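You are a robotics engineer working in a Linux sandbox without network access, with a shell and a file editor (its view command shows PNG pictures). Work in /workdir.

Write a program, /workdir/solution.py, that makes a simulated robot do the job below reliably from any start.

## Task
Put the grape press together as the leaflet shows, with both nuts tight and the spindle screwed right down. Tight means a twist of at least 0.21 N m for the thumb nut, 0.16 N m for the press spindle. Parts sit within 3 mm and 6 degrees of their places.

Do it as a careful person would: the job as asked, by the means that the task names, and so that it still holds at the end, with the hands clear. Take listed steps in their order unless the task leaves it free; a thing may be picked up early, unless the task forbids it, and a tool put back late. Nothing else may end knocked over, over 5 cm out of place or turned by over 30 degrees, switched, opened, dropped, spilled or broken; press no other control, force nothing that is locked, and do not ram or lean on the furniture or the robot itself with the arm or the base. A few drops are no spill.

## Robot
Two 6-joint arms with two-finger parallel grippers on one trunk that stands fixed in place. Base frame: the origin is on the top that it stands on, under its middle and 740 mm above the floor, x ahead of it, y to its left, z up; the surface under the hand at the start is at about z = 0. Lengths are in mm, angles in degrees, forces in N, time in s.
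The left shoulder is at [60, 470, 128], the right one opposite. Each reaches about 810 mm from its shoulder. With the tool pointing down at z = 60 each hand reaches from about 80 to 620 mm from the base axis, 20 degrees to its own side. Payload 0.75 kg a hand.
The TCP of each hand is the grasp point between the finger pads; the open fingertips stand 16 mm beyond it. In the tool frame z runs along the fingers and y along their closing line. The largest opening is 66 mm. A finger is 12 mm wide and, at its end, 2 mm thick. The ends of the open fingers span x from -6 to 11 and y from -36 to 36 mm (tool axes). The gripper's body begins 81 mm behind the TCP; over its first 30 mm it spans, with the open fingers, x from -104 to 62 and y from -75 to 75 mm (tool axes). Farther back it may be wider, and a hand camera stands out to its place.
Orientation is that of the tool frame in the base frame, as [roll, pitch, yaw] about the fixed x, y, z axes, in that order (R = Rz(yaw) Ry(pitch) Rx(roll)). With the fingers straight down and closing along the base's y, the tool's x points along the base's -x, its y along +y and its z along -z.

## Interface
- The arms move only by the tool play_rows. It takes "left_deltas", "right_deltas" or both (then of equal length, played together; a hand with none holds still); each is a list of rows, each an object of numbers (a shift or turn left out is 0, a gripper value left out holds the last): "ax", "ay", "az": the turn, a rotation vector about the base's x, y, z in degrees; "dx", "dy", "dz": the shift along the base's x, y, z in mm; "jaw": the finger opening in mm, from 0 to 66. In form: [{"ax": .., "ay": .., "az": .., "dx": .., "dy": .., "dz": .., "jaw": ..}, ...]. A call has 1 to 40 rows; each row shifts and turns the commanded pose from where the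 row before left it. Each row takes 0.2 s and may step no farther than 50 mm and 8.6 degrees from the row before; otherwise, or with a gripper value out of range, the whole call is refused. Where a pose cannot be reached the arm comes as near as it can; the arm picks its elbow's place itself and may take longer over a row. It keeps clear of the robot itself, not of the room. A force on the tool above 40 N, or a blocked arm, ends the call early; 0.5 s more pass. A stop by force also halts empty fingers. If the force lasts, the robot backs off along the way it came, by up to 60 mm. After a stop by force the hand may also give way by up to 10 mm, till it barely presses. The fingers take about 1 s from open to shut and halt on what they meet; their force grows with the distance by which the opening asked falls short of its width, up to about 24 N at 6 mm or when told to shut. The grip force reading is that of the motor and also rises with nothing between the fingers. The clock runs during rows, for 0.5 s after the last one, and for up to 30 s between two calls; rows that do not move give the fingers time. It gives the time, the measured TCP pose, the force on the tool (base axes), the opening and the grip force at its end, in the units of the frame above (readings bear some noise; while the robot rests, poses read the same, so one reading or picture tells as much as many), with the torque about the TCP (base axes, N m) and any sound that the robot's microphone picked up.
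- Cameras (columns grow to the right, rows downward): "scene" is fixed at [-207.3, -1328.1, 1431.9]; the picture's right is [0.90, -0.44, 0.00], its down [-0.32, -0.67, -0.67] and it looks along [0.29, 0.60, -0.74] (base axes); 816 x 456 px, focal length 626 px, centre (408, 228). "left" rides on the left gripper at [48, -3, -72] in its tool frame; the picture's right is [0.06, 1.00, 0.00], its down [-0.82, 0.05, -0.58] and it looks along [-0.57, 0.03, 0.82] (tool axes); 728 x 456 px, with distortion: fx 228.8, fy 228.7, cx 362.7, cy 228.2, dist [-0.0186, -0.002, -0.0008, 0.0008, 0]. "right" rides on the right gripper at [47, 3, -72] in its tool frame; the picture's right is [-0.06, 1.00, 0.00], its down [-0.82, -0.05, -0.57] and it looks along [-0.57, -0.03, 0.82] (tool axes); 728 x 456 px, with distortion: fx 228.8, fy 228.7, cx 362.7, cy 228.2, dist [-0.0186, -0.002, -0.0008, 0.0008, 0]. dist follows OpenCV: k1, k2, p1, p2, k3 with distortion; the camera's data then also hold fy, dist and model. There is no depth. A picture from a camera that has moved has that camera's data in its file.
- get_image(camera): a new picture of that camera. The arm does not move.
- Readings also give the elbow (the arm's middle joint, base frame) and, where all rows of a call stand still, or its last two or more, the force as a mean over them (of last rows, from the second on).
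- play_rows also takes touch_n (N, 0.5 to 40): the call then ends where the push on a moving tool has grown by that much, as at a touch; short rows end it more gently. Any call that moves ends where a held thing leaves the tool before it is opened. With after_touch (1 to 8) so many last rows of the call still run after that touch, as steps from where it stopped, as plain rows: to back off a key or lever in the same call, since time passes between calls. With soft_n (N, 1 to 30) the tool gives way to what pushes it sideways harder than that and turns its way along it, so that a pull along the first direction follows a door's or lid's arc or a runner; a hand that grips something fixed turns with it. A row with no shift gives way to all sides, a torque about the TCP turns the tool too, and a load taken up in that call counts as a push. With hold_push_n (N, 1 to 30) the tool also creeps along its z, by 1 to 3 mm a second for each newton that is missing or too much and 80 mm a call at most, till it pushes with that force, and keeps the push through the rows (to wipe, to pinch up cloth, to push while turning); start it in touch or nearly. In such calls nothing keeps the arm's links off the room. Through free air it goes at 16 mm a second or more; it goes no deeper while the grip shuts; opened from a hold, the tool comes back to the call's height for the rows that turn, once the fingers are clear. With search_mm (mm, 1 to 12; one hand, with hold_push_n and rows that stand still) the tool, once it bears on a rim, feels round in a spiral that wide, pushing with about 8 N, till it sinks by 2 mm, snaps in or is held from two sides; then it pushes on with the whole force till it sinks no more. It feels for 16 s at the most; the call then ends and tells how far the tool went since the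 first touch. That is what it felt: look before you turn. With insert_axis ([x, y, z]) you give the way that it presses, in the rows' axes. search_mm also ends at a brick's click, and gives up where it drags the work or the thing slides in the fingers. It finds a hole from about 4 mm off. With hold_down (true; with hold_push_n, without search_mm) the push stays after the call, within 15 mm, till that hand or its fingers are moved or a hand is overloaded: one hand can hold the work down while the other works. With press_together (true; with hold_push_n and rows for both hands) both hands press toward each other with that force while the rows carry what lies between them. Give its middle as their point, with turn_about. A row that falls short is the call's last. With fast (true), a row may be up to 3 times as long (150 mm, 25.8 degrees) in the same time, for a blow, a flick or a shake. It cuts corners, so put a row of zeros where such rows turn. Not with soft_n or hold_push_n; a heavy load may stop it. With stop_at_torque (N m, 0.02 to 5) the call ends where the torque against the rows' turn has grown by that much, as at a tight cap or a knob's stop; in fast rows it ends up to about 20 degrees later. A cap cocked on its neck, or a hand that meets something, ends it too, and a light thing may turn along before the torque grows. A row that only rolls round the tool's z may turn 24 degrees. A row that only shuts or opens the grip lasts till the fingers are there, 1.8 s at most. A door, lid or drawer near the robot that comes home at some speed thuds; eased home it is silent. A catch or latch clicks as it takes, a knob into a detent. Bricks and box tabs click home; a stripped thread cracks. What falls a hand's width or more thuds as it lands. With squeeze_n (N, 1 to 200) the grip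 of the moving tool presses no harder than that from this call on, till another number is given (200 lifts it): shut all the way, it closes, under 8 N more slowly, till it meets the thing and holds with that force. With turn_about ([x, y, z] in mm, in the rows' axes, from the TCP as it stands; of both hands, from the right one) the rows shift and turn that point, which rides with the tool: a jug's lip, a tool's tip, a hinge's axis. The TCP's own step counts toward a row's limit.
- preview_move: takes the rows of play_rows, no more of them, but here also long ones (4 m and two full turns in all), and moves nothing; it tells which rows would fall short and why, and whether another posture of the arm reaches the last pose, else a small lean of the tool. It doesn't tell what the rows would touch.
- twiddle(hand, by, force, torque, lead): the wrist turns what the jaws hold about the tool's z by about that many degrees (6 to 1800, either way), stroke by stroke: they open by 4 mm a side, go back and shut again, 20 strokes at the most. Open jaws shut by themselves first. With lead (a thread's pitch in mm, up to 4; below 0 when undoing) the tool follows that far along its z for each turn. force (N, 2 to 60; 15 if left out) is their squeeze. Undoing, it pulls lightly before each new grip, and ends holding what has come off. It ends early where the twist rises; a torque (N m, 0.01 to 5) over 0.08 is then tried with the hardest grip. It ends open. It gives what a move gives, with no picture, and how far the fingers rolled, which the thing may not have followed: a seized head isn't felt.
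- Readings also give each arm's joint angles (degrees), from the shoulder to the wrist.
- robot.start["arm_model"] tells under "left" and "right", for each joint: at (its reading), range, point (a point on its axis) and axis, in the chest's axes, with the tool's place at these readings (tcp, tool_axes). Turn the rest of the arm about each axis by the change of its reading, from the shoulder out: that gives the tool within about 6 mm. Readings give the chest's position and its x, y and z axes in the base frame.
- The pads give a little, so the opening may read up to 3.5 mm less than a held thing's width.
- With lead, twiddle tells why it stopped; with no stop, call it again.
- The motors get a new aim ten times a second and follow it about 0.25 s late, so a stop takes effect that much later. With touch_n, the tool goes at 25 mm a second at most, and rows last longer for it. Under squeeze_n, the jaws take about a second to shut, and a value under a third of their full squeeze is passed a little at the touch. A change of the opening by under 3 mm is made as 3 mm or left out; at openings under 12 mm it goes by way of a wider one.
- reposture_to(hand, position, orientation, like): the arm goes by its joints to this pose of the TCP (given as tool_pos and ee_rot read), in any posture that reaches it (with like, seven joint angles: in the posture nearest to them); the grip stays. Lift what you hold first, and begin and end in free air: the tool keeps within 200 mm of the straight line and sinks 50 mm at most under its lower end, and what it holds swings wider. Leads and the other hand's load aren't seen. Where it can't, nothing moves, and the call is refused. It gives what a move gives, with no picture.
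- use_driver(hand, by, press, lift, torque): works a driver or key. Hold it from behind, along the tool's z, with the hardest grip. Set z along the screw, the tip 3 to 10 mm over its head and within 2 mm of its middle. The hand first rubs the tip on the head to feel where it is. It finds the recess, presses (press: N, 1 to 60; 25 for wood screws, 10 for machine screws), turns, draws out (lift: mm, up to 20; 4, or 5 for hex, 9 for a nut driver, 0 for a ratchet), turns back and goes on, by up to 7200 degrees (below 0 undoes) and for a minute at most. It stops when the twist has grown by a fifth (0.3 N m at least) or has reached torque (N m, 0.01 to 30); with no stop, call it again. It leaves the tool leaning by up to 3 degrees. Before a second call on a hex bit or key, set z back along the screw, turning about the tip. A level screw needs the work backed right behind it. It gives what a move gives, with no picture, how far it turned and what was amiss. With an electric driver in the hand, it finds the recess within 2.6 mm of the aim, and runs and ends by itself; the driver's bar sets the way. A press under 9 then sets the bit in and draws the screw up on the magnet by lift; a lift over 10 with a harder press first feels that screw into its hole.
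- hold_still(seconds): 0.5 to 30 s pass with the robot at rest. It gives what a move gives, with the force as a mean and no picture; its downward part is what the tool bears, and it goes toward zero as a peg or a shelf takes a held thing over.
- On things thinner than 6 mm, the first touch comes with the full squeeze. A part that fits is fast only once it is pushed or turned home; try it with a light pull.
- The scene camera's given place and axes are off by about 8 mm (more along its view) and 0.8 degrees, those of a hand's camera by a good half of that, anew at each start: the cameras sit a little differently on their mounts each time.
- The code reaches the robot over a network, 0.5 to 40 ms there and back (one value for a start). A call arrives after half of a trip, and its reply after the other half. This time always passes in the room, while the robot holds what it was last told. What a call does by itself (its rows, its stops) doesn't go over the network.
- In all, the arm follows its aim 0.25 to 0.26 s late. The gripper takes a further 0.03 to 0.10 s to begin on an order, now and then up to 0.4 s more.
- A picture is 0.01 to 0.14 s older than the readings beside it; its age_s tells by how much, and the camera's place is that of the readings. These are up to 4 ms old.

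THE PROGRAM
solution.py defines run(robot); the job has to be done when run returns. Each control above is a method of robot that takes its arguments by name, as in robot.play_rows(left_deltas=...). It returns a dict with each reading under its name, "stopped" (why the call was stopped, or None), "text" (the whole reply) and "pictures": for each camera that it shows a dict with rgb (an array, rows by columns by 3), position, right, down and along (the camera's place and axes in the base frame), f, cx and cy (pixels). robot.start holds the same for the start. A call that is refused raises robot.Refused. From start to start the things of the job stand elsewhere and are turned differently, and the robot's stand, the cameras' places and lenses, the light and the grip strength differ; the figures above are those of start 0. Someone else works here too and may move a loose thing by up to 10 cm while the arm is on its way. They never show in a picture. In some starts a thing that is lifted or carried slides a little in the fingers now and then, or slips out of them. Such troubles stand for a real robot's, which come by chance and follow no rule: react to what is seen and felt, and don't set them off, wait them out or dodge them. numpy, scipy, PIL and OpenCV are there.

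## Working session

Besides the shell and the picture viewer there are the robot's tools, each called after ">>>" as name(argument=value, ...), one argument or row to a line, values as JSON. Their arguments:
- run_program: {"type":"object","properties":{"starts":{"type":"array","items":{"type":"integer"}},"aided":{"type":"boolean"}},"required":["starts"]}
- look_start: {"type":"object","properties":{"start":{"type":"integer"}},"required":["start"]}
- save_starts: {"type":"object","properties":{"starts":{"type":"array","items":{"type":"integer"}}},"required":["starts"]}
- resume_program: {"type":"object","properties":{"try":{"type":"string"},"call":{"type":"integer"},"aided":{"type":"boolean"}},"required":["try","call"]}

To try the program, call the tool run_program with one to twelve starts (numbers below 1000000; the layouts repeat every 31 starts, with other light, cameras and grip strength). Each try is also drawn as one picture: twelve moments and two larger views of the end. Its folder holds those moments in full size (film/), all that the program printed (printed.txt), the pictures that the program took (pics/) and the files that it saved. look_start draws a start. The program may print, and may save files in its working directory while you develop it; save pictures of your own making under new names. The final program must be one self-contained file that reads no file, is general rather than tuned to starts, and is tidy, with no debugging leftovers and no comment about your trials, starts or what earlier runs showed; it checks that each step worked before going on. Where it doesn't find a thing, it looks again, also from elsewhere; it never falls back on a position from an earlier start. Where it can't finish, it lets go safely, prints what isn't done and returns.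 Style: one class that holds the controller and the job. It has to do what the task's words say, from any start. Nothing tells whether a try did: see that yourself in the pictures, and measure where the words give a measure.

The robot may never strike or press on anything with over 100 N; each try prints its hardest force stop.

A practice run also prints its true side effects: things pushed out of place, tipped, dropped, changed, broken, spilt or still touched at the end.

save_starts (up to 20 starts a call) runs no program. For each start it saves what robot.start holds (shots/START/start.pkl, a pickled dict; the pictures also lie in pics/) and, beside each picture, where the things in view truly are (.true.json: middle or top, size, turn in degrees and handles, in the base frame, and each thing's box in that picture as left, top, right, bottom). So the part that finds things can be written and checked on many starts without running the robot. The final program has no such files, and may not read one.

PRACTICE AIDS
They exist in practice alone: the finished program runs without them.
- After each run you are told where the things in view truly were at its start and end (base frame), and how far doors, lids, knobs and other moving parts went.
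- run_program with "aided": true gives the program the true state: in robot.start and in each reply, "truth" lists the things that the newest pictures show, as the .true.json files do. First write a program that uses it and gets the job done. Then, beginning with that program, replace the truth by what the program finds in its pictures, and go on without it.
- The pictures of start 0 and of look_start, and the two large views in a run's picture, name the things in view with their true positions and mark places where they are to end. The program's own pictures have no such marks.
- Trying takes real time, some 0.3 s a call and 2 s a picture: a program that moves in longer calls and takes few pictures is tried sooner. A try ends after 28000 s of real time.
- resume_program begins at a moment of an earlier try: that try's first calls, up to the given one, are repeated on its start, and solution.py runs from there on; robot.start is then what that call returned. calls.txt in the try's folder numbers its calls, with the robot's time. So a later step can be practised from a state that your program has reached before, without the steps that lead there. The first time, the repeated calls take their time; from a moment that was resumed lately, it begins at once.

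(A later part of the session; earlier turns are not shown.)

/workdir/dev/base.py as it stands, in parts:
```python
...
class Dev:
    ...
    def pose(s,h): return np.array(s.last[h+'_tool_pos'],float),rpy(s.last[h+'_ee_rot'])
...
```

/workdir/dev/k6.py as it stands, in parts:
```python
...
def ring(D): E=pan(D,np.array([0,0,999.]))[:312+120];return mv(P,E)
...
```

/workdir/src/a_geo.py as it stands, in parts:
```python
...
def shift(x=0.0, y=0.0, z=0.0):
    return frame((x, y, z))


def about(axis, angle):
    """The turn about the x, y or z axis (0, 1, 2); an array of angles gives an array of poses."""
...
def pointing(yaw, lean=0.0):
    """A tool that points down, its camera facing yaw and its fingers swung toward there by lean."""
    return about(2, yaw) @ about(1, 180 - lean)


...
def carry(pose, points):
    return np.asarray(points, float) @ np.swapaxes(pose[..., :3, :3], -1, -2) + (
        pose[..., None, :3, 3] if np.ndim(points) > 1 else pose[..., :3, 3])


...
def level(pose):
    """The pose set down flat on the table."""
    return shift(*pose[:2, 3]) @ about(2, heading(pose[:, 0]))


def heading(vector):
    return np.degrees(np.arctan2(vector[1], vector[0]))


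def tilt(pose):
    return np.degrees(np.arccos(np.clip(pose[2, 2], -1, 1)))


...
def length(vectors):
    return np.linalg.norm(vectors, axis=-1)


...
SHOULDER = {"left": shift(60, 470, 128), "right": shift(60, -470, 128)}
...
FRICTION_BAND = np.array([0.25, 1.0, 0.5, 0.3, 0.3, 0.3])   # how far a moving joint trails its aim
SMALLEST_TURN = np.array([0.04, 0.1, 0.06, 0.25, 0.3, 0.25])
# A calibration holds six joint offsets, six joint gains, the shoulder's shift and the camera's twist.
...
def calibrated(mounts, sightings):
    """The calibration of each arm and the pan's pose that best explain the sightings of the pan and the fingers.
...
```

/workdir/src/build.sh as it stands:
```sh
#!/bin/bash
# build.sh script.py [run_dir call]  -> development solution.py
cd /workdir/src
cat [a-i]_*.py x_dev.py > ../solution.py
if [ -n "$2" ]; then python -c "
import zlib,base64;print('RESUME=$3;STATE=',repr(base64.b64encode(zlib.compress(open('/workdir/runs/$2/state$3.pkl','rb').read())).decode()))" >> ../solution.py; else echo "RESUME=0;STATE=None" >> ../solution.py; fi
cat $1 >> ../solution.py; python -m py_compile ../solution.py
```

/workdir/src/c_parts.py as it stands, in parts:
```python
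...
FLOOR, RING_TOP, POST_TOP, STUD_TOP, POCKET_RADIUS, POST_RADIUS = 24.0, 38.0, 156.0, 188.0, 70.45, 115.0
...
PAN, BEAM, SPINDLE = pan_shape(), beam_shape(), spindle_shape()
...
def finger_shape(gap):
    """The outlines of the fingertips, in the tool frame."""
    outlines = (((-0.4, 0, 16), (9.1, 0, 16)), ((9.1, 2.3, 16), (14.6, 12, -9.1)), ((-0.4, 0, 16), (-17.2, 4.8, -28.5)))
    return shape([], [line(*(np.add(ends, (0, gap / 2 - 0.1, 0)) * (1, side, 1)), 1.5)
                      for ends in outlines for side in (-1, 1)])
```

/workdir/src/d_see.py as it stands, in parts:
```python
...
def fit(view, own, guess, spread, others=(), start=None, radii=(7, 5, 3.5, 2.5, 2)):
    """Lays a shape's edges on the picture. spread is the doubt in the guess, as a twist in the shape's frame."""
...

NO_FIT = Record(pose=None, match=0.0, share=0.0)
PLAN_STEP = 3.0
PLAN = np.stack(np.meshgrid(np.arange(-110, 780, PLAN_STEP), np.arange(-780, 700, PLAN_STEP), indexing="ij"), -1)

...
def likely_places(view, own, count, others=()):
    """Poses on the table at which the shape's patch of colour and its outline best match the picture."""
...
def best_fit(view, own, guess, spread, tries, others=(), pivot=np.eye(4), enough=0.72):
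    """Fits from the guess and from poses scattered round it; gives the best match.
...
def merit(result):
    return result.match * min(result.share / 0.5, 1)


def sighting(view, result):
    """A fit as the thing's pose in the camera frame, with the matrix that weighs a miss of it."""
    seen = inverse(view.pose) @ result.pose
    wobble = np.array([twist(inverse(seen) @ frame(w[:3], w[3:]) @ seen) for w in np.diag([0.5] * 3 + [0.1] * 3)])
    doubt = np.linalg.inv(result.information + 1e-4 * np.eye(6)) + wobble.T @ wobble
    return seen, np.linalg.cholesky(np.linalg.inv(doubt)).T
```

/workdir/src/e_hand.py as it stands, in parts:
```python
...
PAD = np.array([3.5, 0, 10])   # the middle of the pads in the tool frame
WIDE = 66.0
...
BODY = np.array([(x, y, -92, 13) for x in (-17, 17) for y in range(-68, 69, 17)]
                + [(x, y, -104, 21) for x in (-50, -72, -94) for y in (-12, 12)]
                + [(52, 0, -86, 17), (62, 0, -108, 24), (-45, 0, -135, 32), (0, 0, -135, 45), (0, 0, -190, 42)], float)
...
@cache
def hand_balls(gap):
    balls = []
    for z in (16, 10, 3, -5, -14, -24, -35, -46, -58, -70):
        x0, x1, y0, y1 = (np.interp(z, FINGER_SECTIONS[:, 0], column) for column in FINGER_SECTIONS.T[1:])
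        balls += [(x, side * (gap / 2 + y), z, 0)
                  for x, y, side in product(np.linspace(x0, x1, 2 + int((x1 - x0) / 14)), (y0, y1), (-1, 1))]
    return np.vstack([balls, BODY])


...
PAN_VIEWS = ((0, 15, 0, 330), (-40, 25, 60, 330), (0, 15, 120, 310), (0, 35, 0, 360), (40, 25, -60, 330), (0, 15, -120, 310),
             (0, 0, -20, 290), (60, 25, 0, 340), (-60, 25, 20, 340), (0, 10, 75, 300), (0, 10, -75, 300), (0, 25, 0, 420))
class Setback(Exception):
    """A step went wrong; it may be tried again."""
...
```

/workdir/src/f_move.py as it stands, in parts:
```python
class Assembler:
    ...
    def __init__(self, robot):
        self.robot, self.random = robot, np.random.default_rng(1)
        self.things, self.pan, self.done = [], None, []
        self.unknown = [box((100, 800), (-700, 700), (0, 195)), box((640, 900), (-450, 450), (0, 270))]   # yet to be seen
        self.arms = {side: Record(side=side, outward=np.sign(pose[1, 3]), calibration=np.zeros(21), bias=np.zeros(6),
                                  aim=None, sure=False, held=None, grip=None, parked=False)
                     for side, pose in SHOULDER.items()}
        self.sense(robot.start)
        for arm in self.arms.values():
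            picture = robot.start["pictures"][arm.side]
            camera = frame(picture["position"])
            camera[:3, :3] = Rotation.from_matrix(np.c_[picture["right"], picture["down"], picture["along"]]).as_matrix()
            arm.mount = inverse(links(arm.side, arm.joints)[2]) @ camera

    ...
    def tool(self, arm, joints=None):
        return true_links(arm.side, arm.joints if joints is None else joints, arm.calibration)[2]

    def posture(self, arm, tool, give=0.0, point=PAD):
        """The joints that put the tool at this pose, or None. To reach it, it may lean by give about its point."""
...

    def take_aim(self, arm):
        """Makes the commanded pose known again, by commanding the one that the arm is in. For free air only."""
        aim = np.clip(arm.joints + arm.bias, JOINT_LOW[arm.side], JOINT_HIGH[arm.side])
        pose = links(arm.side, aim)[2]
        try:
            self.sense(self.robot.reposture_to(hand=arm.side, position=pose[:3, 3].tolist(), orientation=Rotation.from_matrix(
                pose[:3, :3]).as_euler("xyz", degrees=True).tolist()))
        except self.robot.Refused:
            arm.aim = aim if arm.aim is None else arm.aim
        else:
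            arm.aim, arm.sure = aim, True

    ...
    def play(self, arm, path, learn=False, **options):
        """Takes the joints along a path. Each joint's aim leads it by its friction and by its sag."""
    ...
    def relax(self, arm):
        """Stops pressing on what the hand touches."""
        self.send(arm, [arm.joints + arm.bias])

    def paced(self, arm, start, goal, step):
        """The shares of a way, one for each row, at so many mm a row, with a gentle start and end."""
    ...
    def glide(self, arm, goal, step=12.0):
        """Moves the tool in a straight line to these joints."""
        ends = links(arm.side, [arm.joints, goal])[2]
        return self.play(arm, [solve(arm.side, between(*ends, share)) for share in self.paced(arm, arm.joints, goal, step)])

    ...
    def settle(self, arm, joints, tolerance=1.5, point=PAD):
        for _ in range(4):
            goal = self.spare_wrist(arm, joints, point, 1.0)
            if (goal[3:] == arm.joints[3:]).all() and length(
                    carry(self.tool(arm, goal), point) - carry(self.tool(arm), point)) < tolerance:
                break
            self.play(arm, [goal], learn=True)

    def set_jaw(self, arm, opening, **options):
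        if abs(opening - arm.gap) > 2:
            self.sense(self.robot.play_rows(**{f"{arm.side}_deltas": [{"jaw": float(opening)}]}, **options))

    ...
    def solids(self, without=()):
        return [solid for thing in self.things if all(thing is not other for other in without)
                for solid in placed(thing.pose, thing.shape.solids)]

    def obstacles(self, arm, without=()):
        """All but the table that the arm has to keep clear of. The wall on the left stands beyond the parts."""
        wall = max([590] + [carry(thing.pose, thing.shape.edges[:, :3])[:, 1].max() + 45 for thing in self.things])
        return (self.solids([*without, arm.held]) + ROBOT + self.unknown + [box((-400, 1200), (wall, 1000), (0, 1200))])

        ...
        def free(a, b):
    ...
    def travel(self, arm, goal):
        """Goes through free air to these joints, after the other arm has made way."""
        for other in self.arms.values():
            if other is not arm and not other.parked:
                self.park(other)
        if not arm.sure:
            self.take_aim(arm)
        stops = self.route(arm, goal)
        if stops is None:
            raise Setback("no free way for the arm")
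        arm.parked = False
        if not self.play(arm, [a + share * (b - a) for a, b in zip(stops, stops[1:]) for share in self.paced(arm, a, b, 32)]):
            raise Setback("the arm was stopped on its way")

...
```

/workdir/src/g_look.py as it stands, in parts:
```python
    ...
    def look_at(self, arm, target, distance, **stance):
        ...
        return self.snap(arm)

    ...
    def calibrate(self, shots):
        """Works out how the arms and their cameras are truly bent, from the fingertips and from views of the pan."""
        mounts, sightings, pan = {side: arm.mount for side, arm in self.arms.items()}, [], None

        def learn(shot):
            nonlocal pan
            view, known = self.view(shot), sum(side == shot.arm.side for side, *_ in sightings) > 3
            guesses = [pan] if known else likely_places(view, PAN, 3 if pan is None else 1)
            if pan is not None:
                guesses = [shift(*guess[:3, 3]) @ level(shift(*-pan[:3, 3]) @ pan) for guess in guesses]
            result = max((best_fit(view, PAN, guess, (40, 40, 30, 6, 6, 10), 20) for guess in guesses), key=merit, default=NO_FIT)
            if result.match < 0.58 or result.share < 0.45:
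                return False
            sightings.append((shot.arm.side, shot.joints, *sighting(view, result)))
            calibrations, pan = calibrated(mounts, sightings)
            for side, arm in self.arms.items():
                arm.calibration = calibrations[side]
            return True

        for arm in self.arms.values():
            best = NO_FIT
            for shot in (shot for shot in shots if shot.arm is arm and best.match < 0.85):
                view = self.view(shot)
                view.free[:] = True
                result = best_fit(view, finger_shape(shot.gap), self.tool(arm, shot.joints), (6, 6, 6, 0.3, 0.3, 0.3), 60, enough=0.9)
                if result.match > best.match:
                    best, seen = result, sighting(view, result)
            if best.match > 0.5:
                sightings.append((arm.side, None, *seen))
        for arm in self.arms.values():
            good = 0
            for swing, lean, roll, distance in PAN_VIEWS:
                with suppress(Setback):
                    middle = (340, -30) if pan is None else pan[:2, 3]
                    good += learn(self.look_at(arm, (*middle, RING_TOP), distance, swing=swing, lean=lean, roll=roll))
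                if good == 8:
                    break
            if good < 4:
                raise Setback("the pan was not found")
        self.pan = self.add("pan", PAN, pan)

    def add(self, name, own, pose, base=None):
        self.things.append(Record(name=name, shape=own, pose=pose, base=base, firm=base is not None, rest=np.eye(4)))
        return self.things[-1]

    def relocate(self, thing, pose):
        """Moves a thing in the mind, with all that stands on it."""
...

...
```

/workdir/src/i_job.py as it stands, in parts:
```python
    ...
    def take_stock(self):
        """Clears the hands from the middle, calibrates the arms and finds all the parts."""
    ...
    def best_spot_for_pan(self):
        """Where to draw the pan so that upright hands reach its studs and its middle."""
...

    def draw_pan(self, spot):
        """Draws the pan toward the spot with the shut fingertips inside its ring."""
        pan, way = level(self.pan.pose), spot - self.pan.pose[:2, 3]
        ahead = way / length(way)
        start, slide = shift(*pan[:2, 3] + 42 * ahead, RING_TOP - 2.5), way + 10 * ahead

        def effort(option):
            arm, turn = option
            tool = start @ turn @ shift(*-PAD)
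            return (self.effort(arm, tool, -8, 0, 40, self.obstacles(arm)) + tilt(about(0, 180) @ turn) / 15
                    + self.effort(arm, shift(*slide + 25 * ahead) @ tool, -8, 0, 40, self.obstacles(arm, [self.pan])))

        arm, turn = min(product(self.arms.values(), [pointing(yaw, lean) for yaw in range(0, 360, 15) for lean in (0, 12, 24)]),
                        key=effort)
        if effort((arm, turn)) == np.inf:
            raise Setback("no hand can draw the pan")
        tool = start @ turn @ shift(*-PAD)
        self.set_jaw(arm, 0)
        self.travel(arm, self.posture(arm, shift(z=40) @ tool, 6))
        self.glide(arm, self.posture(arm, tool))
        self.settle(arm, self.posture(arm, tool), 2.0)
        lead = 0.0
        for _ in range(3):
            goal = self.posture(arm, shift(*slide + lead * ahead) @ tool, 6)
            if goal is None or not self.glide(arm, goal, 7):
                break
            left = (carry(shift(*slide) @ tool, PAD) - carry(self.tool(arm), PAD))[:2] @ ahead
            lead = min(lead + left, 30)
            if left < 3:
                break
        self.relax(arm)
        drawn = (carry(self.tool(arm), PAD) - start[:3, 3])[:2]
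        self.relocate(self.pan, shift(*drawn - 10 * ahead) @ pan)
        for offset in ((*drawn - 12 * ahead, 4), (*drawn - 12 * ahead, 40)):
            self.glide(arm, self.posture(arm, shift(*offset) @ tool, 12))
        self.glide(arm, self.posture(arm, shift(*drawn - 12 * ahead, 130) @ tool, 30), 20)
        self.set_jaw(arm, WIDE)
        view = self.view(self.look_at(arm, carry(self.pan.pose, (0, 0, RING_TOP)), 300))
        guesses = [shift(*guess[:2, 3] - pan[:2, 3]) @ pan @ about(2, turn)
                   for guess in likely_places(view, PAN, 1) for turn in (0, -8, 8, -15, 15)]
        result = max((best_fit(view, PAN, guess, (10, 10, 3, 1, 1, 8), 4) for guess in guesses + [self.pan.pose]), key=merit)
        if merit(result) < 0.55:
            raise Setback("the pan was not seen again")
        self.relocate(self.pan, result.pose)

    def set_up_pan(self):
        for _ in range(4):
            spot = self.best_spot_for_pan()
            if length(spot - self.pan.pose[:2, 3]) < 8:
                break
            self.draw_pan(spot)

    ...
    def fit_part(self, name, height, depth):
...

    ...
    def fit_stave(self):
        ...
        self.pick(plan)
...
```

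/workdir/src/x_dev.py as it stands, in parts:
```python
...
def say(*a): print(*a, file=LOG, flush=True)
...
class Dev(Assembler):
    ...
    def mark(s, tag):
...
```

>>> resume_program(
  try="012_start0",
  call=80,
)

```text
start 0: the program ran to its end; ended at 226 s after 41 calls; force stops 0; side effects: gp pan is still touched; picture: runs/015_start0/film.png
truly, at the start (base frame, mm): grape press pan middle [370.0, -117.0, 94.0], turned -95.0 degrees; drain board middle [478.0, -384.0, 17.0], turned 18.0 degrees; oak stave middle [191.0, 150.0, 51.0], turned -55.0 degrees; oak stave middle [218.0, 112.0, 51.0], turned -55.0 degrees; oak stave middle [244.0, 75.0, 51.0], turned -55.0 degrees; oak stave middle [235.0, 181.0, 51.0], turned -55.0 degrees; oak stave middle [262.0, 143.0, 51.0], turned -55.0 degrees; oak stave middle [288.0, 106.0, 51.0], turned -55.0 degrees; oak stave middle [293.0, -326.0, 51.0], turned -78.0 degrees; oak stave middle [303.0, -370.0, 51.0], turned -78.0 degrees; oak stave middle [313.0, -415.0, 51.0], turned -78.0 degrees; oak stave middle [346.0, -314.0, 51.0], turned -78.0 degrees; oak stave middle [356.0, -359.0, 51.0], turned -78.0 degrees; oak stave middle [366.0, -404.0, 51.0], turned -78.0 degrees; basket hoop middle [458.0, 128.0, 9.0], turned -90.0 degrees; pressing plate middle [428.0, -632.0, 43.0], turned 34.0 degrees
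truly, at the end (base frame, mm): grape press pan middle [309.0, -124.0, 94.0], turned -96.0 degrees; drain board middle [478.0, -384.0, 17.0], turned 18.0 degrees; oak stave middle [191.0, 150.0, 51.0], turned -55.0 degrees; oak stave middle [218.0, 112.0, 51.0], turned -55.0 degrees; oak stave middle [244.0, 75.0, 51.0], turned -55.0 degrees; oak stave middle [235.0, 181.0, 51.0], turned -55.0 degrees; oak stave middle [262.0, 143.0, 51.0], turned -55.0 degrees; oak stave middle [288.0, 106.0, 51.0], turned -55.0 degrees; oak stave middle [293.0, -326.0, 51.0], turned -78.0 degrees; oak stave middle [303.0, -370.0, 51.0], turned -78.0 degrees; oak stave middle [313.0, -415.0, 51.0], turned -78.0 degrees; oak stave middle [346.0, -314.0, 51.0], turned -78.0 degrees; oak stave middle [356.0, -359.0, 51.0], turned -78.0 degrees; oak stave middle [366.0, -404.0, 51.0], turned -78.0 degrees; basket hoop middle [458.0, 128.0, 9.0], turned -90.0 degrees; pressing plate middle [428.0, -632.0, 43.0], turned 34.0 degrees
```

```bash
cd /workdir/runs/015_start0; cut -c1-230 trace.txt | sed 's/  */ /g' | tail -28;  cut -c1-200 log.txt
```

```text
91 play_ r 1 d [-2.9 2.9 13.7 1.4 -1. 0.5] p [ 311.7 -108.2 58.1] q [ 55.2 22.6 91.9 -0.2 66.3 -30. ] F [4.7, 5.9, -1.8] T [0.07, -0.04, -0.04] g 34.1 0.0 
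92 play_ r 1 d [ 4. -3.5 0.9 0.1 -0. -0.7] p [ 313.3 -111.4 59.2] q [ 54.8 22.1 92.4 -0.2 66.1 -30. ] F [6.5, 9.9, -0.5] T [-0.17, 0.2, -0.03] g 34.1 0.1 
93 play_ r 1 d [-0.1 7.5 5.6 0.9 -0.6 0.6] p [ 312.7 -109.3 60.6] q [ 55.1 22. 92.3 -0.2 66. -30. ] F [-0.3, -1.3, -4.0] T [-0.12, 0.08, -0.01] g 34.1 0.1 
94 play_ r 6 d [ -0.6 -8.9 -32.1 -2.6 1.8 -0. ] p [ 314.6 -112.3 48. ] q [ 54.6 22.9 93.5 -0.1 64. -30.5] F [0.5, 2.4, 3.6] T [-0.22, 0.14, -0.01] g 34.1 0.1 
95 play_ r 1 d [0 0 0 0 0 0] p [ 312.8 -112.3 46.9] q [ 54.7 23. 93.5 0.1 64.2 -30.6] F [-4.3, -4.2, 2.4] T [0.27, -0.14, 0.05] g 24.0 24.0 
97 play_ r 1 d [0. 0. 4. 0. 0. 0.] p [ 312.8 -112.3 46.9] q [ 54.7 23.1 93.5 0.1 64.3 -30.6] F [-3.2, -2.1, -5.3] T [0.41, -0.24, 0.01] g 24.0 24.0 
98 play_ r 1 d [0. 0. 4. 0. 0. 0.] p [ 312.8 -112.3 47. ] q [ 54.7 23.2 93.3 0.1 64.5 -30.7] F [-2.4, -0.9, -9.1] T [0.44, -0.3, 0.04] g 24.0 24.8 
99 play_ r 1 d [0. 0. 4. 0. 0. 0.] p [ 312.5 -113.6 47.3] q [ 54.7 23.4 92.9 0. 65.5 -31.2] F [-3.8, -3.5, -13.8] T [0.45, -0.34, 0.19] g 24.0 24.1 
100 play_ r 1 d [0. 0. 4. 0. 0. 0.] p [ 311.9 -115.1 47.9] q [ 54.7 23.4 92.7 -0.2 66.2 -31.4] F [-2.9, -4.2, -16.4] T [0.38, -0.33, 0.28] g 24.0 24.1 
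101 play_ r 1 d [0. 0. 4. 0. 0. 0.] p [ 311.6 -115.9 49. ] q [ 54.7 23.4 92.4 -0.2 66.9 -31.5] F [-2.3, -2.2, -14.7] T [0.38, -0.38, 0.28] g 24.2 23.6 
102 play_ r 1 d [0. 0. 4. 0. 0. 0.] p [ 311.8 -116.4 50.5] q [ 54.7 23.4 92.1 -0.3 67.5 -31.5] F [-1.8, -2.6, -14.9] T [0.31, -0.32, 0.31] g 24.0 24.1 
103 play_ r 1 d [0. 0. 4. 0. 0. 0.] p [ 311.8 -117. 52.1] q [ 54.6 23.4 91.8 -0.3 68.1 -31.5] F [0.4, 0.1, -16.5] T [0.35, -0.33, 0.29] g 24.0 24.2 
104 play_ r 1 d [0. 0. 4. 0. 0. 0.] p [ 311.7 -117.4 54.5] q [ 54.6 23.4 91.4 -0.4 68.9 -31.5] F [-0.6, -1.3, -16.1] T [0.31, -0.23, 0.3] g 24.0 23.9 
105 play_ r 1 d [0. 0. 4. 0. 0. 0.] p [ 312.8 -117. 61.6] q [ 54.5 22.9 90.7 -0.4 69.9 -31. ] F [-1.0, -0.4, -4.7] T [0.19, -0.26, 0.05] g 12.5 0.0 
106 play_ r 1 d [0. 0. 4. 0. 0. 0.] p [ 312.3 -116.7 65.4] q [ 54.6 22.5 90.5 -0.2 70.3 -30.7] F [-2.3, -3.4, -1.4] T [0.21, -0.2, 0.06] g 0.0 19.2 STOP
107 hold_ r 0 d [0 0 0 0 0 0] p [ 312.4 -116.6 65.5] q [ 54.6 22.5 90.5 -0.2 70.3 -30.7] F [-2.7, -3.9, -1.4] T [0.17, -0.18, 0.01] g 0.0 19.5 
109 play_ r 2 d [ 0. 0. -20. 0. 0. 0.] p [ 314.2 -115.6 53.3] q [ 54.4 23.3 91.7 -0.2 67.6 -30.9] F [0.6, 1.6, 4.3] T [-0.25, 0.14, 0.0] g 0.0 18.5 
110 play_ r 2 d [-10. 0. 0. 0. 0. 0.] p [ 309.4 -117.7 48. ] q [ 54.9 23.3 93. -0.4 66.8 -30.1] F [9.3, 7.2, 7.4] T [-0.24, 0.24, 0.04] g 0.0 19.2 
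111 play_ r 2 d [-10. 0. 0. 0. 0. 0.] p [ 309.3 -117.9 48.2] q [ 55.2 22.6 94.1 -1.1 65.3 -29.2] F [19.7, 12.2, 3.6] T [-0.23, 0.21, 0.06] g 0.0 18.9 
112 play_ r 2 d [-10. 0. 0. 0. 0. 0.] p [ 308.1 -118.9 48.5] q [ 55.5 21.8 95.2 -1.8 64.2 -28.4] F [27.6, 15.5, 3.4] T [-0.23, 0.15, 0.11] g 0.0 18.3 
113 play_ r 2 d [-10. 0. 0. 0. 0. 0.] p [ 302.4 -121.5 49.3] q [ 56.1 20.7 96.8 -2.2 63.5 -27.5] F [29.4, 13.8, 2.8] T [-0.15, 0.08, 0.21] g 0.0 19.0 
114 play_ r 2 d [-10. 0. 0. 0. 0. 0.] p [ 294.8 -123.2 50.2] q [ 57. 19.7 98.3 -2.7 63. -26.3] F [29.3, 6.3, 7.5] T [-0.24, -0.07, 0.2] g 0.0 18.5 
115 play_ r 2 d [-10. 0. 0. 0. 0. 0.] p [ 286.7 -123.8 50.6] q [ 58. 18.9 99.4 -3. 62.8 -25.2] F [27.7, 6.5, 7.5] T [-0.25, -0.11, 0.23] g 0.0 18.4 
116 play_ r 2 d [-10. 0. 0. 0. 0. 0.] p [ 279.2 -124.4 51. ] q [ 59. 18.1 100.6 -3.2 62.4 -24. ] F [32.1, 7.0, 6.2] T [-0.42, -0.13, 0.22] g 0.0 18.5 
117 play_ r 2 d [-10. 0. 0. 0. 0. 0.] p [ 269.3 -124. 51.7] q [ 60.2 17.2 101.8 -3.2 62.1 -22.9] F [28.6, 9.2, -0.9] T [-0.01, 0.0, 0.23] g 0.0 18.7 
118 play_ r 2 d [-10. 0. 0. 0. 0. 0.] p [ 260.1 -123.7 52.2] q [ 61.4 16.5 102.9 -3.3 61.8 -21.6] F [28.3, 4.4, 5.1] T [-0.02, -0.09, 0.25] g 0.0 19.0 
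119 play_ r 2 d [-10. 0. 0. 0. 0. 0.] p [ 251.6 -123.7 52.3] q [ 62.5 15.8 103.9 -3.3 61.4 -20.1] F [32.9, 2.3, 7.9] T [-0.11, -0.38, 0.37] g 0.0 18.6 
120 hold_ r 0 d [0 0 0 0 0 0] p [ 247.5 -122.7 52.4] q [ 63.1 15.6 104.1 -3.3 61.4 -20. ] F [29.2, 6.5, -2.0] T [-0.2, -0.09, 0.2] g 0.0 19.0 
pan -95.00522282341817
[(np.float64(1.4921154108060406), 90, 0), (np.float64(1.8521579164335744), 90, 10), (np.float64(1.8579187088259583), 90, -10), (np.float64(0.8972886182008853), -90, 0), (np.float64(1.301828717518664),
[ 315.5 -107.8   45. ]
    fit 88 group 0.80/0.34 d [-0.7 -0.5  1.7 -0.2  0.3  0.1] at [ 384.5 -116.6    1.7]
== pinched call 96 t=207 cpu=1
106 play_rows stopped in row 1 (right hand): the held thing left the tool; the commanded pose is now the | stopped in row 1 (right hand): the held thing left the tool; the commanded pose is now the me
107 hold_still  | 
120 hold_still  | 
== end call 121 t=226 cpu=1
```

```bash
cd /workdir/src; python - <<'E'
s=open('g_look.py').read()
old=s[s.index("        mounts, sightings, pan = {side"):s.index("    def add(self")]
new='''        mounts, sightings, pan = {side: arm.mount for side, arm in self.arms.items()}, [], None

        def learn(shot, known):
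            nonlocal pan
            view = self.view(shot)
            guesses = [pan] if known else likely_places(view, PAN, 3 if pan is None else 1)
            if pan is not None:
                guesses = [shift(*guess[:3, 3]) @ level(shift(*-pan[:3, 3]) @ pan) for guess in guesses]
            result = max((best_fit(view, PAN, guess, (40, 40, 30, 6, 6, 10), 20) for guess in guesses), key=merit, default=NO_FIT)
            if result.match < 0.55 or result.share < 0.45:
                return False
            sightings.append((shot.arm.side, shot.joints, *sighting(view, result)))
            calibrations, pan = calibrated(mounts, sightings)
            for side, arm in self.arms.items():
                arm.calibration = calibrations[side]
            return True

        for arm in self.arms.values():
            best = NO_FIT
            for shot in (shot for shot in shots if shot.arm is arm and best.match < 0.85):
                view = self.view(shot)
                view.free[:] = True
                result = best_fit(view, finger_shape(shot.gap), self.tool(arm, shot.joints), (6, 6, 6, 0.3, 0.3, 0.3), 60, enough=0.9)
                if result.match > best.match:
                    best, seen = result, sighting(view, result)
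            if best.match > 0.5:
                sightings.append((arm.side, None, *seen))
        of_fingers, useful = len(sightings), []
        for arm in self.arms.values():
            good = []
            for swing, lean, roll, distance in PAN_VIEWS:
                with suppress(Setback):
                    middle = (340, -30) if pan is None else pan[:2, 3]
                    shot = self.look_at(arm, (*middle, RING_TOP), distance, swing=swing, lean=lean, roll=roll)
                    good += [shot] * learn(shot, len(good) > 2)
                if len(good) == 8:
                    break
            if len(good) < 4:
                raise Setback("the pan was not found")
            useful += good
        if turn := right_way_round(map(self.view, useful), pan):
            pan = pan @ about(2, turn)
            for shot in useful:
                learn(shot, True)
                del sightings[of_fingers]
            useful[:] = []
        self.pan = self.add("pan", PAN, pan)

'''
# simple and safe: refit all, then calibrate once
new=new.replace('''            for shot in useful:
                learn(shot, True)
                del sightings[of_fingers]
            useful[:] = []
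''','''            sightings[of_fingers:] = [(shot.arm.side, shot.joints, *sighting(view, best_fit(view, PAN, pan, LOOSE, 6)))
                                      for shot in useful for view in [self.view(shot)]]
            update()
''').replace('''            calibrations, pan = calibrated(mounts, sightings)
            for side, arm in self.arms.items():
                arm.calibration = calibrations[side]
            return True
''','''            update()
            return True
''').replace('''        def learn(shot, known):
            nonlocal pan
''','''        def update():
            nonlocal pan
            calibrations, pan = calibrated(mounts, sightings)
            for side, arm in self.arms.items():
                arm.calibration = calibrations[side]

        def learn(shot, known):
''').replace("(40, 40, 30, 6, 6, 10)","LOOSE")
s=s.replace(old,new); open('g_look.py','w').write(s)

s=open('d_see.py').read()
s=s.replace('''def sighting(view''','''def right_way_round(views, pan):
    """The pan's ring looks alike after each twelfth of a turn; this gives the turn that also suits its posts and spout."""
    results = [[fit(view, PAN, pan @ about(2, turn), (3, 3, 3, 1, 1, 1), radii=(4, 2.5, 2)) for turn in range(0, 360, 30)]
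               for view in views]
    return 30 * np.sum([[(result.match - 0.45) * result.share for result in row] for row in results], axis=0).argmax()


def sighting(view''')
s=s.replace("NO_FIT = Record(pose=None, match=0.0, share=0.0)\n","NO_FIT = Record(pose=None, match=0.0, share=0.0)\nLOOSE = (40, 40, 30, 6, 6, 10)\n")
open('d_see.py','w').write(s)

s=open('e_hand.py').read()
s=s.replace("    return np.vstack([balls, BODY])\n","    balls = np.vstack([balls, BODY])\n    balls[:, 3] += np.clip(-0.05 * balls[:, 2], 0, 5)\n    return balls\n")
s=s.replace('''def hand_balls(gap):
''','''def hand_balls(gap):
    """The hand, with a margin that grows toward the wrist."""
''')
s=s.replace("bias=np.zeros(6),","bias=np.array(SAG),")
open('e_hand.py','w').write(s)
s=open('a_geo.py').read()
s=s.replace("SMALLEST_TURN =","SAG = (0, -1.0, -0.4, 0, 0, 0)   # what a joint's aim has to make up for the arm's weight, as a first guess\nSMALLEST_TURN =")
open('a_geo.py','w').write(s)
s=open('f_move.py').read()
s=s.replace("""        if not self.play(arm, [a + share * (b - a) for a, b in zip(stops, stops[1:]) for share in self.paced(arm, a, b, 32)]):
""","""        path = [a + share * (b - a) for a, b in zip(stops, stops[1:]) for share in self.paced(arm, a, b, 32)]
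        if not self.play(arm, path, learn=True):
""")
open('f_move.py','w').write(s)

s=open('i_job.py').read()
old=s[s.index("    def draw_pan"):s.index("    def set_up_pan")]
new='''    def draw_pan(self, spot):
        """Draws the pan toward the spot with the shut fingertips inside its ring."""
        pan, way = level(self.pan.pose), np.r_[spot - self.pan.pose[:2, 3], 0]
        ahead = way / length(way)
        start = carry(self.pan.pose, (0, 0, RING_TOP - 2.5)) + 38 * ahead
        end = start + way + 14 * ahead

        def effort(option):
            arm, turn = option
            outward = (start - SHOULDER[arm.side][:3, 3]) * (1, 1, 0)
            return (self.effort(arm, shift(*start) @ turn, -8, 0, 40, self.obstacles(arm)) + tilt(about(0, 180) @ turn) / 15
                    + self.effort(arm, shift(*end + 30 * ahead) @ turn, -8, 0, 40, self.obstacles(arm, [self.pan]))
                    + 4 * (outward @ ahead / length(outward)) ** 2)

        turns = [pointing(yaw, lean) @ shift(*-PAD) for yaw in range(0, 360, 15) for lean in (0, 12, 24)]
        arm, turn = min(product(self.arms.values(), turns), key=effort)
        if effort((arm, turn)) == np.inf:
            raise Setback("no hand can draw the pan")

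        def joints(point, rise=0.0):
            return self.reaching(arm, shift(z=rise) @ shift(*point) @ turn, 6 + rise / 5)

        self.set_jaw(arm, 0)
        self.travel(arm, joints(start, 30))
        for rise in (12, 0):
            self.glide(arm, joints(start, rise), 5)
            self.settle(arm, joints(start, rise), 2.0)
        aim = start
        for _ in range(16):
            here = carry(self.tool(arm), PAD)
            left = (end - here) @ ahead
            step = min(left, 18) * ahead + 0.5 * (end - here - left * ahead)
            if left < 3 or (aim - here) @ ahead > 55 or not self.play(arm, [joints(aim + share * step) for share in (0.33, 0.67, 1)]):
                break
            aim = aim + step
        here = carry(self.tool(arm), PAD)
        self.relocate(self.pan, shift(*(here - start - 14 * ahead)[:2]) @ pan)
        self.relax(arm)
        for rise in (4, 30, 130):
            self.glide(arm, joints(here - 14 * ahead, rise), 6 + rise / 8)
        self.set_jaw(arm, WIDE)
        self.find_pan_again(arm)

    def find_pan_again(self, arm):
        old = level(self.pan.pose)
        for swing, distance in ((0, 320), (40, 380), (-40, 420)):
            view = self.view(self.look_at(arm, carry(old, (0, 0, RING_TOP)), distance, swing=swing, lean=10))
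            guesses = [shift(*guess[:2, 3] - old[:2, 3]) @ old @ about(2, turn)
                       for guess in likely_places(view, PAN, 1) + [old] for turn in (0, -8, 8, -15, 15)]
            result = max((best_fit(view, PAN, guess, (10, 10, 3, 1, 1, 8), 4, self.solids([self.pan])) for guess in guesses), key=merit)
            if merit(result) > 0.55:
                return self.relocate(self.pan, result.pose @ about(2, right_way_round([view], result.pose)))
        raise Setback("the pan was not seen again")

'''
s=s.replace(old,new); open('i_job.py','w').write(s)
s=open('f_move.py').read()
s=s.replace('''    def take_aim(''','''    def reaching(self, arm, tool, give=0.0, point=PAD):
        if (joints := self.posture(arm, tool, give, point)) is None:
            raise Setback("a place is out of reach")
        return joints

    def take_aim(''')
open('f_move.py','w').write(s)
E
cat > s1.py <<'E'
def script(d):
    d.take_stock(); CUR.n=1
    for t in d.things: say(t.name, t.pose[:3,3], round(heading(t.pose[:,0])))
    for a in d.arms.values(): say(a.side, a.calibration)
    d.mark('stock')
    say('spot', d.best_spot_for_pan()); d.set_up_pan(); say('pan', d.pan.pose[:3,3], heading(d.pan.pose[:,0])); d.mark('pan')
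    d.fit_part('drain board', FLOOR, RING_TOP - FLOOR); d.mark('drain')
    for k in range(12): d.fit_stave(); d.mark('stave')
E
./build.sh s1.py
```

```text
(no output)
```

>>> run_program(
  starts=[0],
  aided=true,
)

```text
start 0: the program ran to its end; ended at 1163 s after 1024 calls; force stops 1, the hardest at 40 N; side effects: none; picture: runs/016_start0/film.png
truly, at the start (base frame, mm): grape press pan middle [370.0, -117.0, 94.0], turned -95.0 degrees; drain board middle [478.0, -384.0, 17.0], turned 18.0 degrees; oak stave middle [191.0, 150.0, 51.0], turned -55.0 degrees; oak stave middle [218.0, 112.0, 51.0], turned -55.0 degrees; oak stave middle [244.0, 75.0, 51.0], turned -55.0 degrees; oak stave middle [235.0, 181.0, 51.0], turned -55.0 degrees; oak stave middle [262.0, 143.0, 51.0], turned -55.0 degrees; oak stave middle [288.0, 106.0, 51.0], turned -55.0 degrees; oak stave middle [293.0, -326.0, 51.0], turned -78.0 degrees; oak stave middle [303.0, -370.0, 51.0], turned -78.0 degrees; oak stave middle [313.0, -415.0, 51.0], turned -78.0 degrees; oak stave middle [346.0, -314.0, 51.0], turned -78.0 degrees; oak stave middle [356.0, -359.0, 51.0], turned -78.0 degrees; oak stave middle [366.0, -404.0, 51.0], turned -78.0 degrees; basket hoop middle [458.0, 128.0, 9.0], turned -90.0 degrees; pressing plate middle [428.0, -632.0, 43.0], turned 34.0 degrees
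truly, at the end (base frame, mm): grape press pan middle [366.0, -110.0, 94.0], turned -99.0 degrees; drain board middle [377.0, -111.0, 41.0], turned 59.0 degrees; oak stave middle [322.0, -68.0, 69.0], turned -129.0 degrees; oak stave middle [351.0, -47.0, 69.0], turned -157.0 degrees; oak stave middle [334.0, -167.0, 69.0], turned 142.0 degrees; oak stave middle [388.0, -43.0, 69.0], turned 171.0 degrees; oak stave middle [311.0, -138.0, 69.0], turned -69.0 degrees; oak stave middle [308.0, -101.0, 69.0], turned -99.0 degrees; oak stave middle [447.0, -123.0, 69.0], turned 81.0 degrees; oak stave middle [432.0, -156.0, 69.0], turned -129.0 degrees; oak stave middle [442.0, -87.0, 69.0], turned -68.0 degrees; oak stave middle [402.0, -177.0, 69.0], turned 21.0 degrees; oak stave middle [421.0, -57.0, 69.0], turned -39.0 degrees; oak stave middle [366.0, -181.0, 69.0], turned 172.0 degrees; basket hoop middle [458.0, 128.0, 9.0], turned -90.0 degrees; pressing plate middle [428.0, -632.0, 43.0], turned 34.0 degrees
```

```bash
cd /workdir/runs/016_start0; grep -v "^stave" log.txt | head -60 | cut -c1-170; grep -E "==|pick" log.txt | cut -c1-150 | tail -26
```

```text
1 reposture_to  | 
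3 reposture_to  | 
pan [ 387.8 -117.7    0. ] -95
leaflet [ 600.5 -133.3    2.2] 2
rack [ 333.6 -366.     0.3] -78
pressing plate [ 430.  -635.1   -0.9] 7
drain board [ 482.5 -386.1   -0.7] -3
block [ 286.7 -515.7    5. ] 0
spindle [ 256.7 -573.3    8.9] -174
rack [246.6 129.3   2.4] -55
hoop [466.3 127.5  -2. ] 2
beam [525.5 302.7   3.2] -15
thumb nut [211.6 284.   -5. ] -7
thumb nut [109.7 283.3  -5. ] -10
left [-0.8 -0.2 -0.   2.5 -2.4  2.1  0.   0.   0.  -0.  -0.  -0.  -0.1 -1.3  0.9  0.2  0.2  1.  -0.3  0.6  0.2]
right [-0.4  0.7 -1.   0.1 -0.4  0.2 -0.   0.   0.  -0.  -0.  -0.   0.1  1.3  0.6  8.5  4.3 -0.  -0.1 -0.3  0.2]
== stock call 80 t=179 cpu=65
spot [325. -65.]
    fit 101 PAN 0.79/0.86 d [ 2.  -1.3  1.1 -0.2 -0.9 -1.5] at [ 386.5 -115.9    1.1]
    fit 101 PAN 0.55/0.89 d [ 2.  -1.1  0.7 -0.6 -0.5 -0. ] at [ 386.5 -115.7    0.7]
    fit 101 PAN 0.48/0.87 d [ 1.4 -1.2  0.4 -1.   0.   0.9] at [ 386.8 -115.4    0.4]
    fit 101 PAN 0.52/0.83 d [ 1.9 -0.7  0.7 -0.2  0.1 -1.1] at [ 386.7 -115.5    0.7]
    fit 101 PAN 0.45/0.86 d [ 1.3 -1.6  0.7 -0.2 -0.6  0.1] at [ 386.7 -115.6    0.7]
    fit 101 PAN 0.76/0.87 d [ 2.5 -1.5  1.2 -0.4 -1.  -1.4] at [ 386.4 -115.9    1.2]
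    fit 101 PAN 0.55/0.89 d [ 2.5 -1.3  0.7 -0.8 -0.3 -0. ] at [ 386.4 -115.7    0.7]
    fit 101 PAN 0.45/0.87 d [ 1.7 -1.3  0.3 -1.2  0.1  0.6] at [ 387.  -115.3    0.3]
    fit 101 PAN 0.52/0.83 d [ 2.4 -0.8  0.6 -0.2  0.1 -1.1] at [ 386.7 -115.5    0.6]
    fit 101 PAN 0.45/0.86 d [ 1.7 -1.9  0.7 -0.3 -0.4  0.2] at [ 386.7 -115.6    0.7]
111 play_rows stopped in row 3 (right hand): the force on the tool passed its limit at 40 N (the reading | stops so far: 1, the hardest at 40 N stopped in row 3 (right ha
117 reposture_to  | stops so far: 1, the hardest at 40 N
    fit 119 PAN 0.87/0.84 d [ 1.5 -0.6  0.1  0.5 -0.3 -2.2] at [ 384.2 -112.4    0.1]
    fit 119 PAN 0.59/0.82 d [ 1.4 -0.7  0.  -0.6  0.3  0. ] at [ 384.  -112.2    0. ]
    fit 119 PAN 0.48/0.85 d [ 1.  -0.8  0.  -0.8  0.2  0.7] at [ 384.2 -112.1    0. ]
    fit 119 PAN 0.50/0.82 d [ 1.4 -0.5  0.3 -0.9  0.1 -0.4] at [ 384.  -112.1    0.3]
    fit 119 PAN 0.45/0.86 d [ 1.2 -1.2  0.4 -0.3 -0.2  0.2] at [ 384.  -112.3    0.4]
    fit 119 PAN 0.87/0.84 d [ 0.6 -1.7  0.1  0.5 -0.2 -2.1] at [ 384.2 -112.4    0.1]
    fit 119 PAN 0.58/0.82 d [ 0.5 -1.8  0.  -0.8  0.4  0. ] at [ 384.  -112.1    0. ]
    fit 119 PAN 0.48/0.85 d [-0.1 -1.5 -0.2 -1.   0.6  0.7] at [ 384.4 -112.    -0.2]
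    fit 119 PAN 0.51/0.82 d [ 0.8 -1.7  0.4 -0.5 -0.2 -0.8] at [ 384.  -112.2    0.4]
    fit 119 PAN 0.44/0.86 d [ 0.  -1.9  0.3 -0.2 -0.3  0.1] at [ 384.  -112.3    0.3]
    fit 135 PAN 0.87/0.86 d [ 1.4 -0.6  0.2  0.1  0.1  0.2] at [ 384.2 -112.2    0.2]
    fit 135 PAN 0.58/0.82 d [ 1.4 -0.5  0.2 -0.4  0.2  1.4] at [ 384.1 -112.2    0.2]
    fit 135 PAN 0.51/0.86 d [ 1.4 -1.1  0.6 -1.2 -0.6 -1.5] at [ 383.9 -112.4    0.6]
    fit 135 PAN 0.53/0.82 d [ 1.5 -0.3  0.2 -0.1  0.4 -1.3] at [ 384.2 -112.2    0.2]
    fit 135 PAN 0.46/0.85 d [ 1.3 -1.1  0.6 -0.3 -0.1  0.1] at [ 384.1 -112.4    0.6]
    fit 135 PAN 0.87/0.86 d [ 1.9 -1.3  0.2  0.1  0.1  0.2] at [ 384.2 -112.3    0.2]
    fit 135 PAN 0.57/0.82 d [ 2.1 -1.1  0.2 -0.4  0.2  1.4] at [ 384.1 -112.2    0.2]
    fit 135 PAN 0.51/0.86 d [ 1.8 -1.7  0.5 -1.3 -0.4 -1.4] at [ 384.  -112.3    0.5]
    fit 135 PAN 0.53/0.82 d [ 2.2 -0.7  0.2 -0.1  0.4 -1.3] at [ 384.2 -112.2    0.2]
    fit 135 PAN 0.46/0.85 d [ 1.8 -2.   1.  -0.8 -0.8  0.1] at [ 384.  -112.5    1. ]
    fit 151 PAN 0.86/0.80 d [ 1.  -0.8  0.5  0.3  0.1 -0.1] at [ 384.1 -111.9    0.5]
    fit 151 PAN 0.58/0.81 d [ 1.2 -0.9  0.6 -0.7  0.1  1.3] at [ 383.8 -111.9    0.6]
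    fit 151 PAN 0.55/0.79 d [ 1.  -1.1  0.6 -0.8 -0.2 -2.2] at [ 383.9 -112.     0.6]
    fit 151 PAN 0.53/0.81 d [ 1.2 -0.6  0.6 -0.1  0.4 -0.9] at [ 383.9 -111.9    0.6]
    fit 151 PAN 0.46/0.84 d [ 1.  -1.3  0.8  0.3 -0.3  0.9] at [ 383.9 -112.1    0.8]
    fit 151 PAN 0.86/0.80 d [ 0.6 -1.5  0.5  0.2  0.1 -0.1] at [ 384.1 -111.9    0.5]
    fit 151 PAN 0.57/0.81 d [ 0.9 -1.7  0.6 -0.6  0.1  1.2] at [ 383.8 -111.9    0.6]
    fit 151 PAN 0.53/0.79 d [ 0.5 -1.8  0.7 -1.2 -0.3 -1.9] at [ 383.9 -112.     0.7]
    fit 151 PAN 0.54/0.81 d [ 1.  -1.5  0.6 -0.1  0.4 -1. ] at [ 383.9 -111.9    0.6]
    fit 151 PAN 0.46/0.84 d [ 0.3 -1.9  0.8  0.3 -0.2  0.9] at [ 383.9 -112.1    0.8]
== drain call 192 t=339 cpu=87
192 pick stave left at [242.2 182.5   8.4] w 12 tilt 24 cost 5.5 to [394.3 -42.2  24.7]
== stave call 228 t=385 cpu=90
228 pick stave right at [ 369.8 -405.3    6.2] w 28 tilt 10 cost 3.5 to [ 374.3 -181.6   25.2]
== stave call 257 t=423 cpu=92
257 pick stave right at [ 316.8 -416.6    6.6] w 12 tilt 1 cost 1.0 to [449.2 -85.7  24.4]
== stave call 314 t=479 cpu=94
314 pick stave right at [ 359.5 -359.3    3.5] w 12 tilt 1 cost 2.2 to [427.3 -57.5  23.2]
== stave call 525 t=658 cpu=98
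525 pick stave right at [ 298.1 -326.1    6.7] w 12 tilt 1 cost 1.1 to [ 452.9 -123.2   23.7]
== stave call 654 t=776 cpu=101
654 pick stave right at [ 308.9 -370.8    6.2] w 12 tilt 0 cost 1.1 to [ 437.9 -156.    23.6]
== stave call 705 t=831 cpu=103
705 pick stave right at [ 351.7 -314.3    4.2] w 12 tilt 1 cost 2.3 to [ 408.8 -177.9   24.2]
== stave call 744 t=879 cpu=104
744 pick stave right at [251.1  75.2   7.2] w 12 tilt 10 cost 2.8 to [ 339.1 -166.9   24.7]
== stave call 796 t=932 cpu=106
796 pick stave right at [224.3 114.6   8. ] w 12 tilt 20 cost 3.4 to [358.5 -45.3  24.9]
== stave call 836 t=980 cpu=108
836 pick stave right at [197.5 150.3   6.5] w 12 tilt 30 cost 3.9 to [329.3 -67.5  25.5]
== stave call 886 t=1033 cpu=110
886 pick stave left at [294.9 104.9   8.1] w 12 tilt 30 cost 4.5 to [ 314.6 -101.3   24.4]
== stave call 947 t=1092 cpu=112
947 pick stave left at [267.3 142.1   7.8] w 12 tilt 30 cost 4.8 to [ 317.3 -136.5   23.9]
== stave call 1024 t=1163 cpu=116
== end call 1024 t=1163 cpu=116
```

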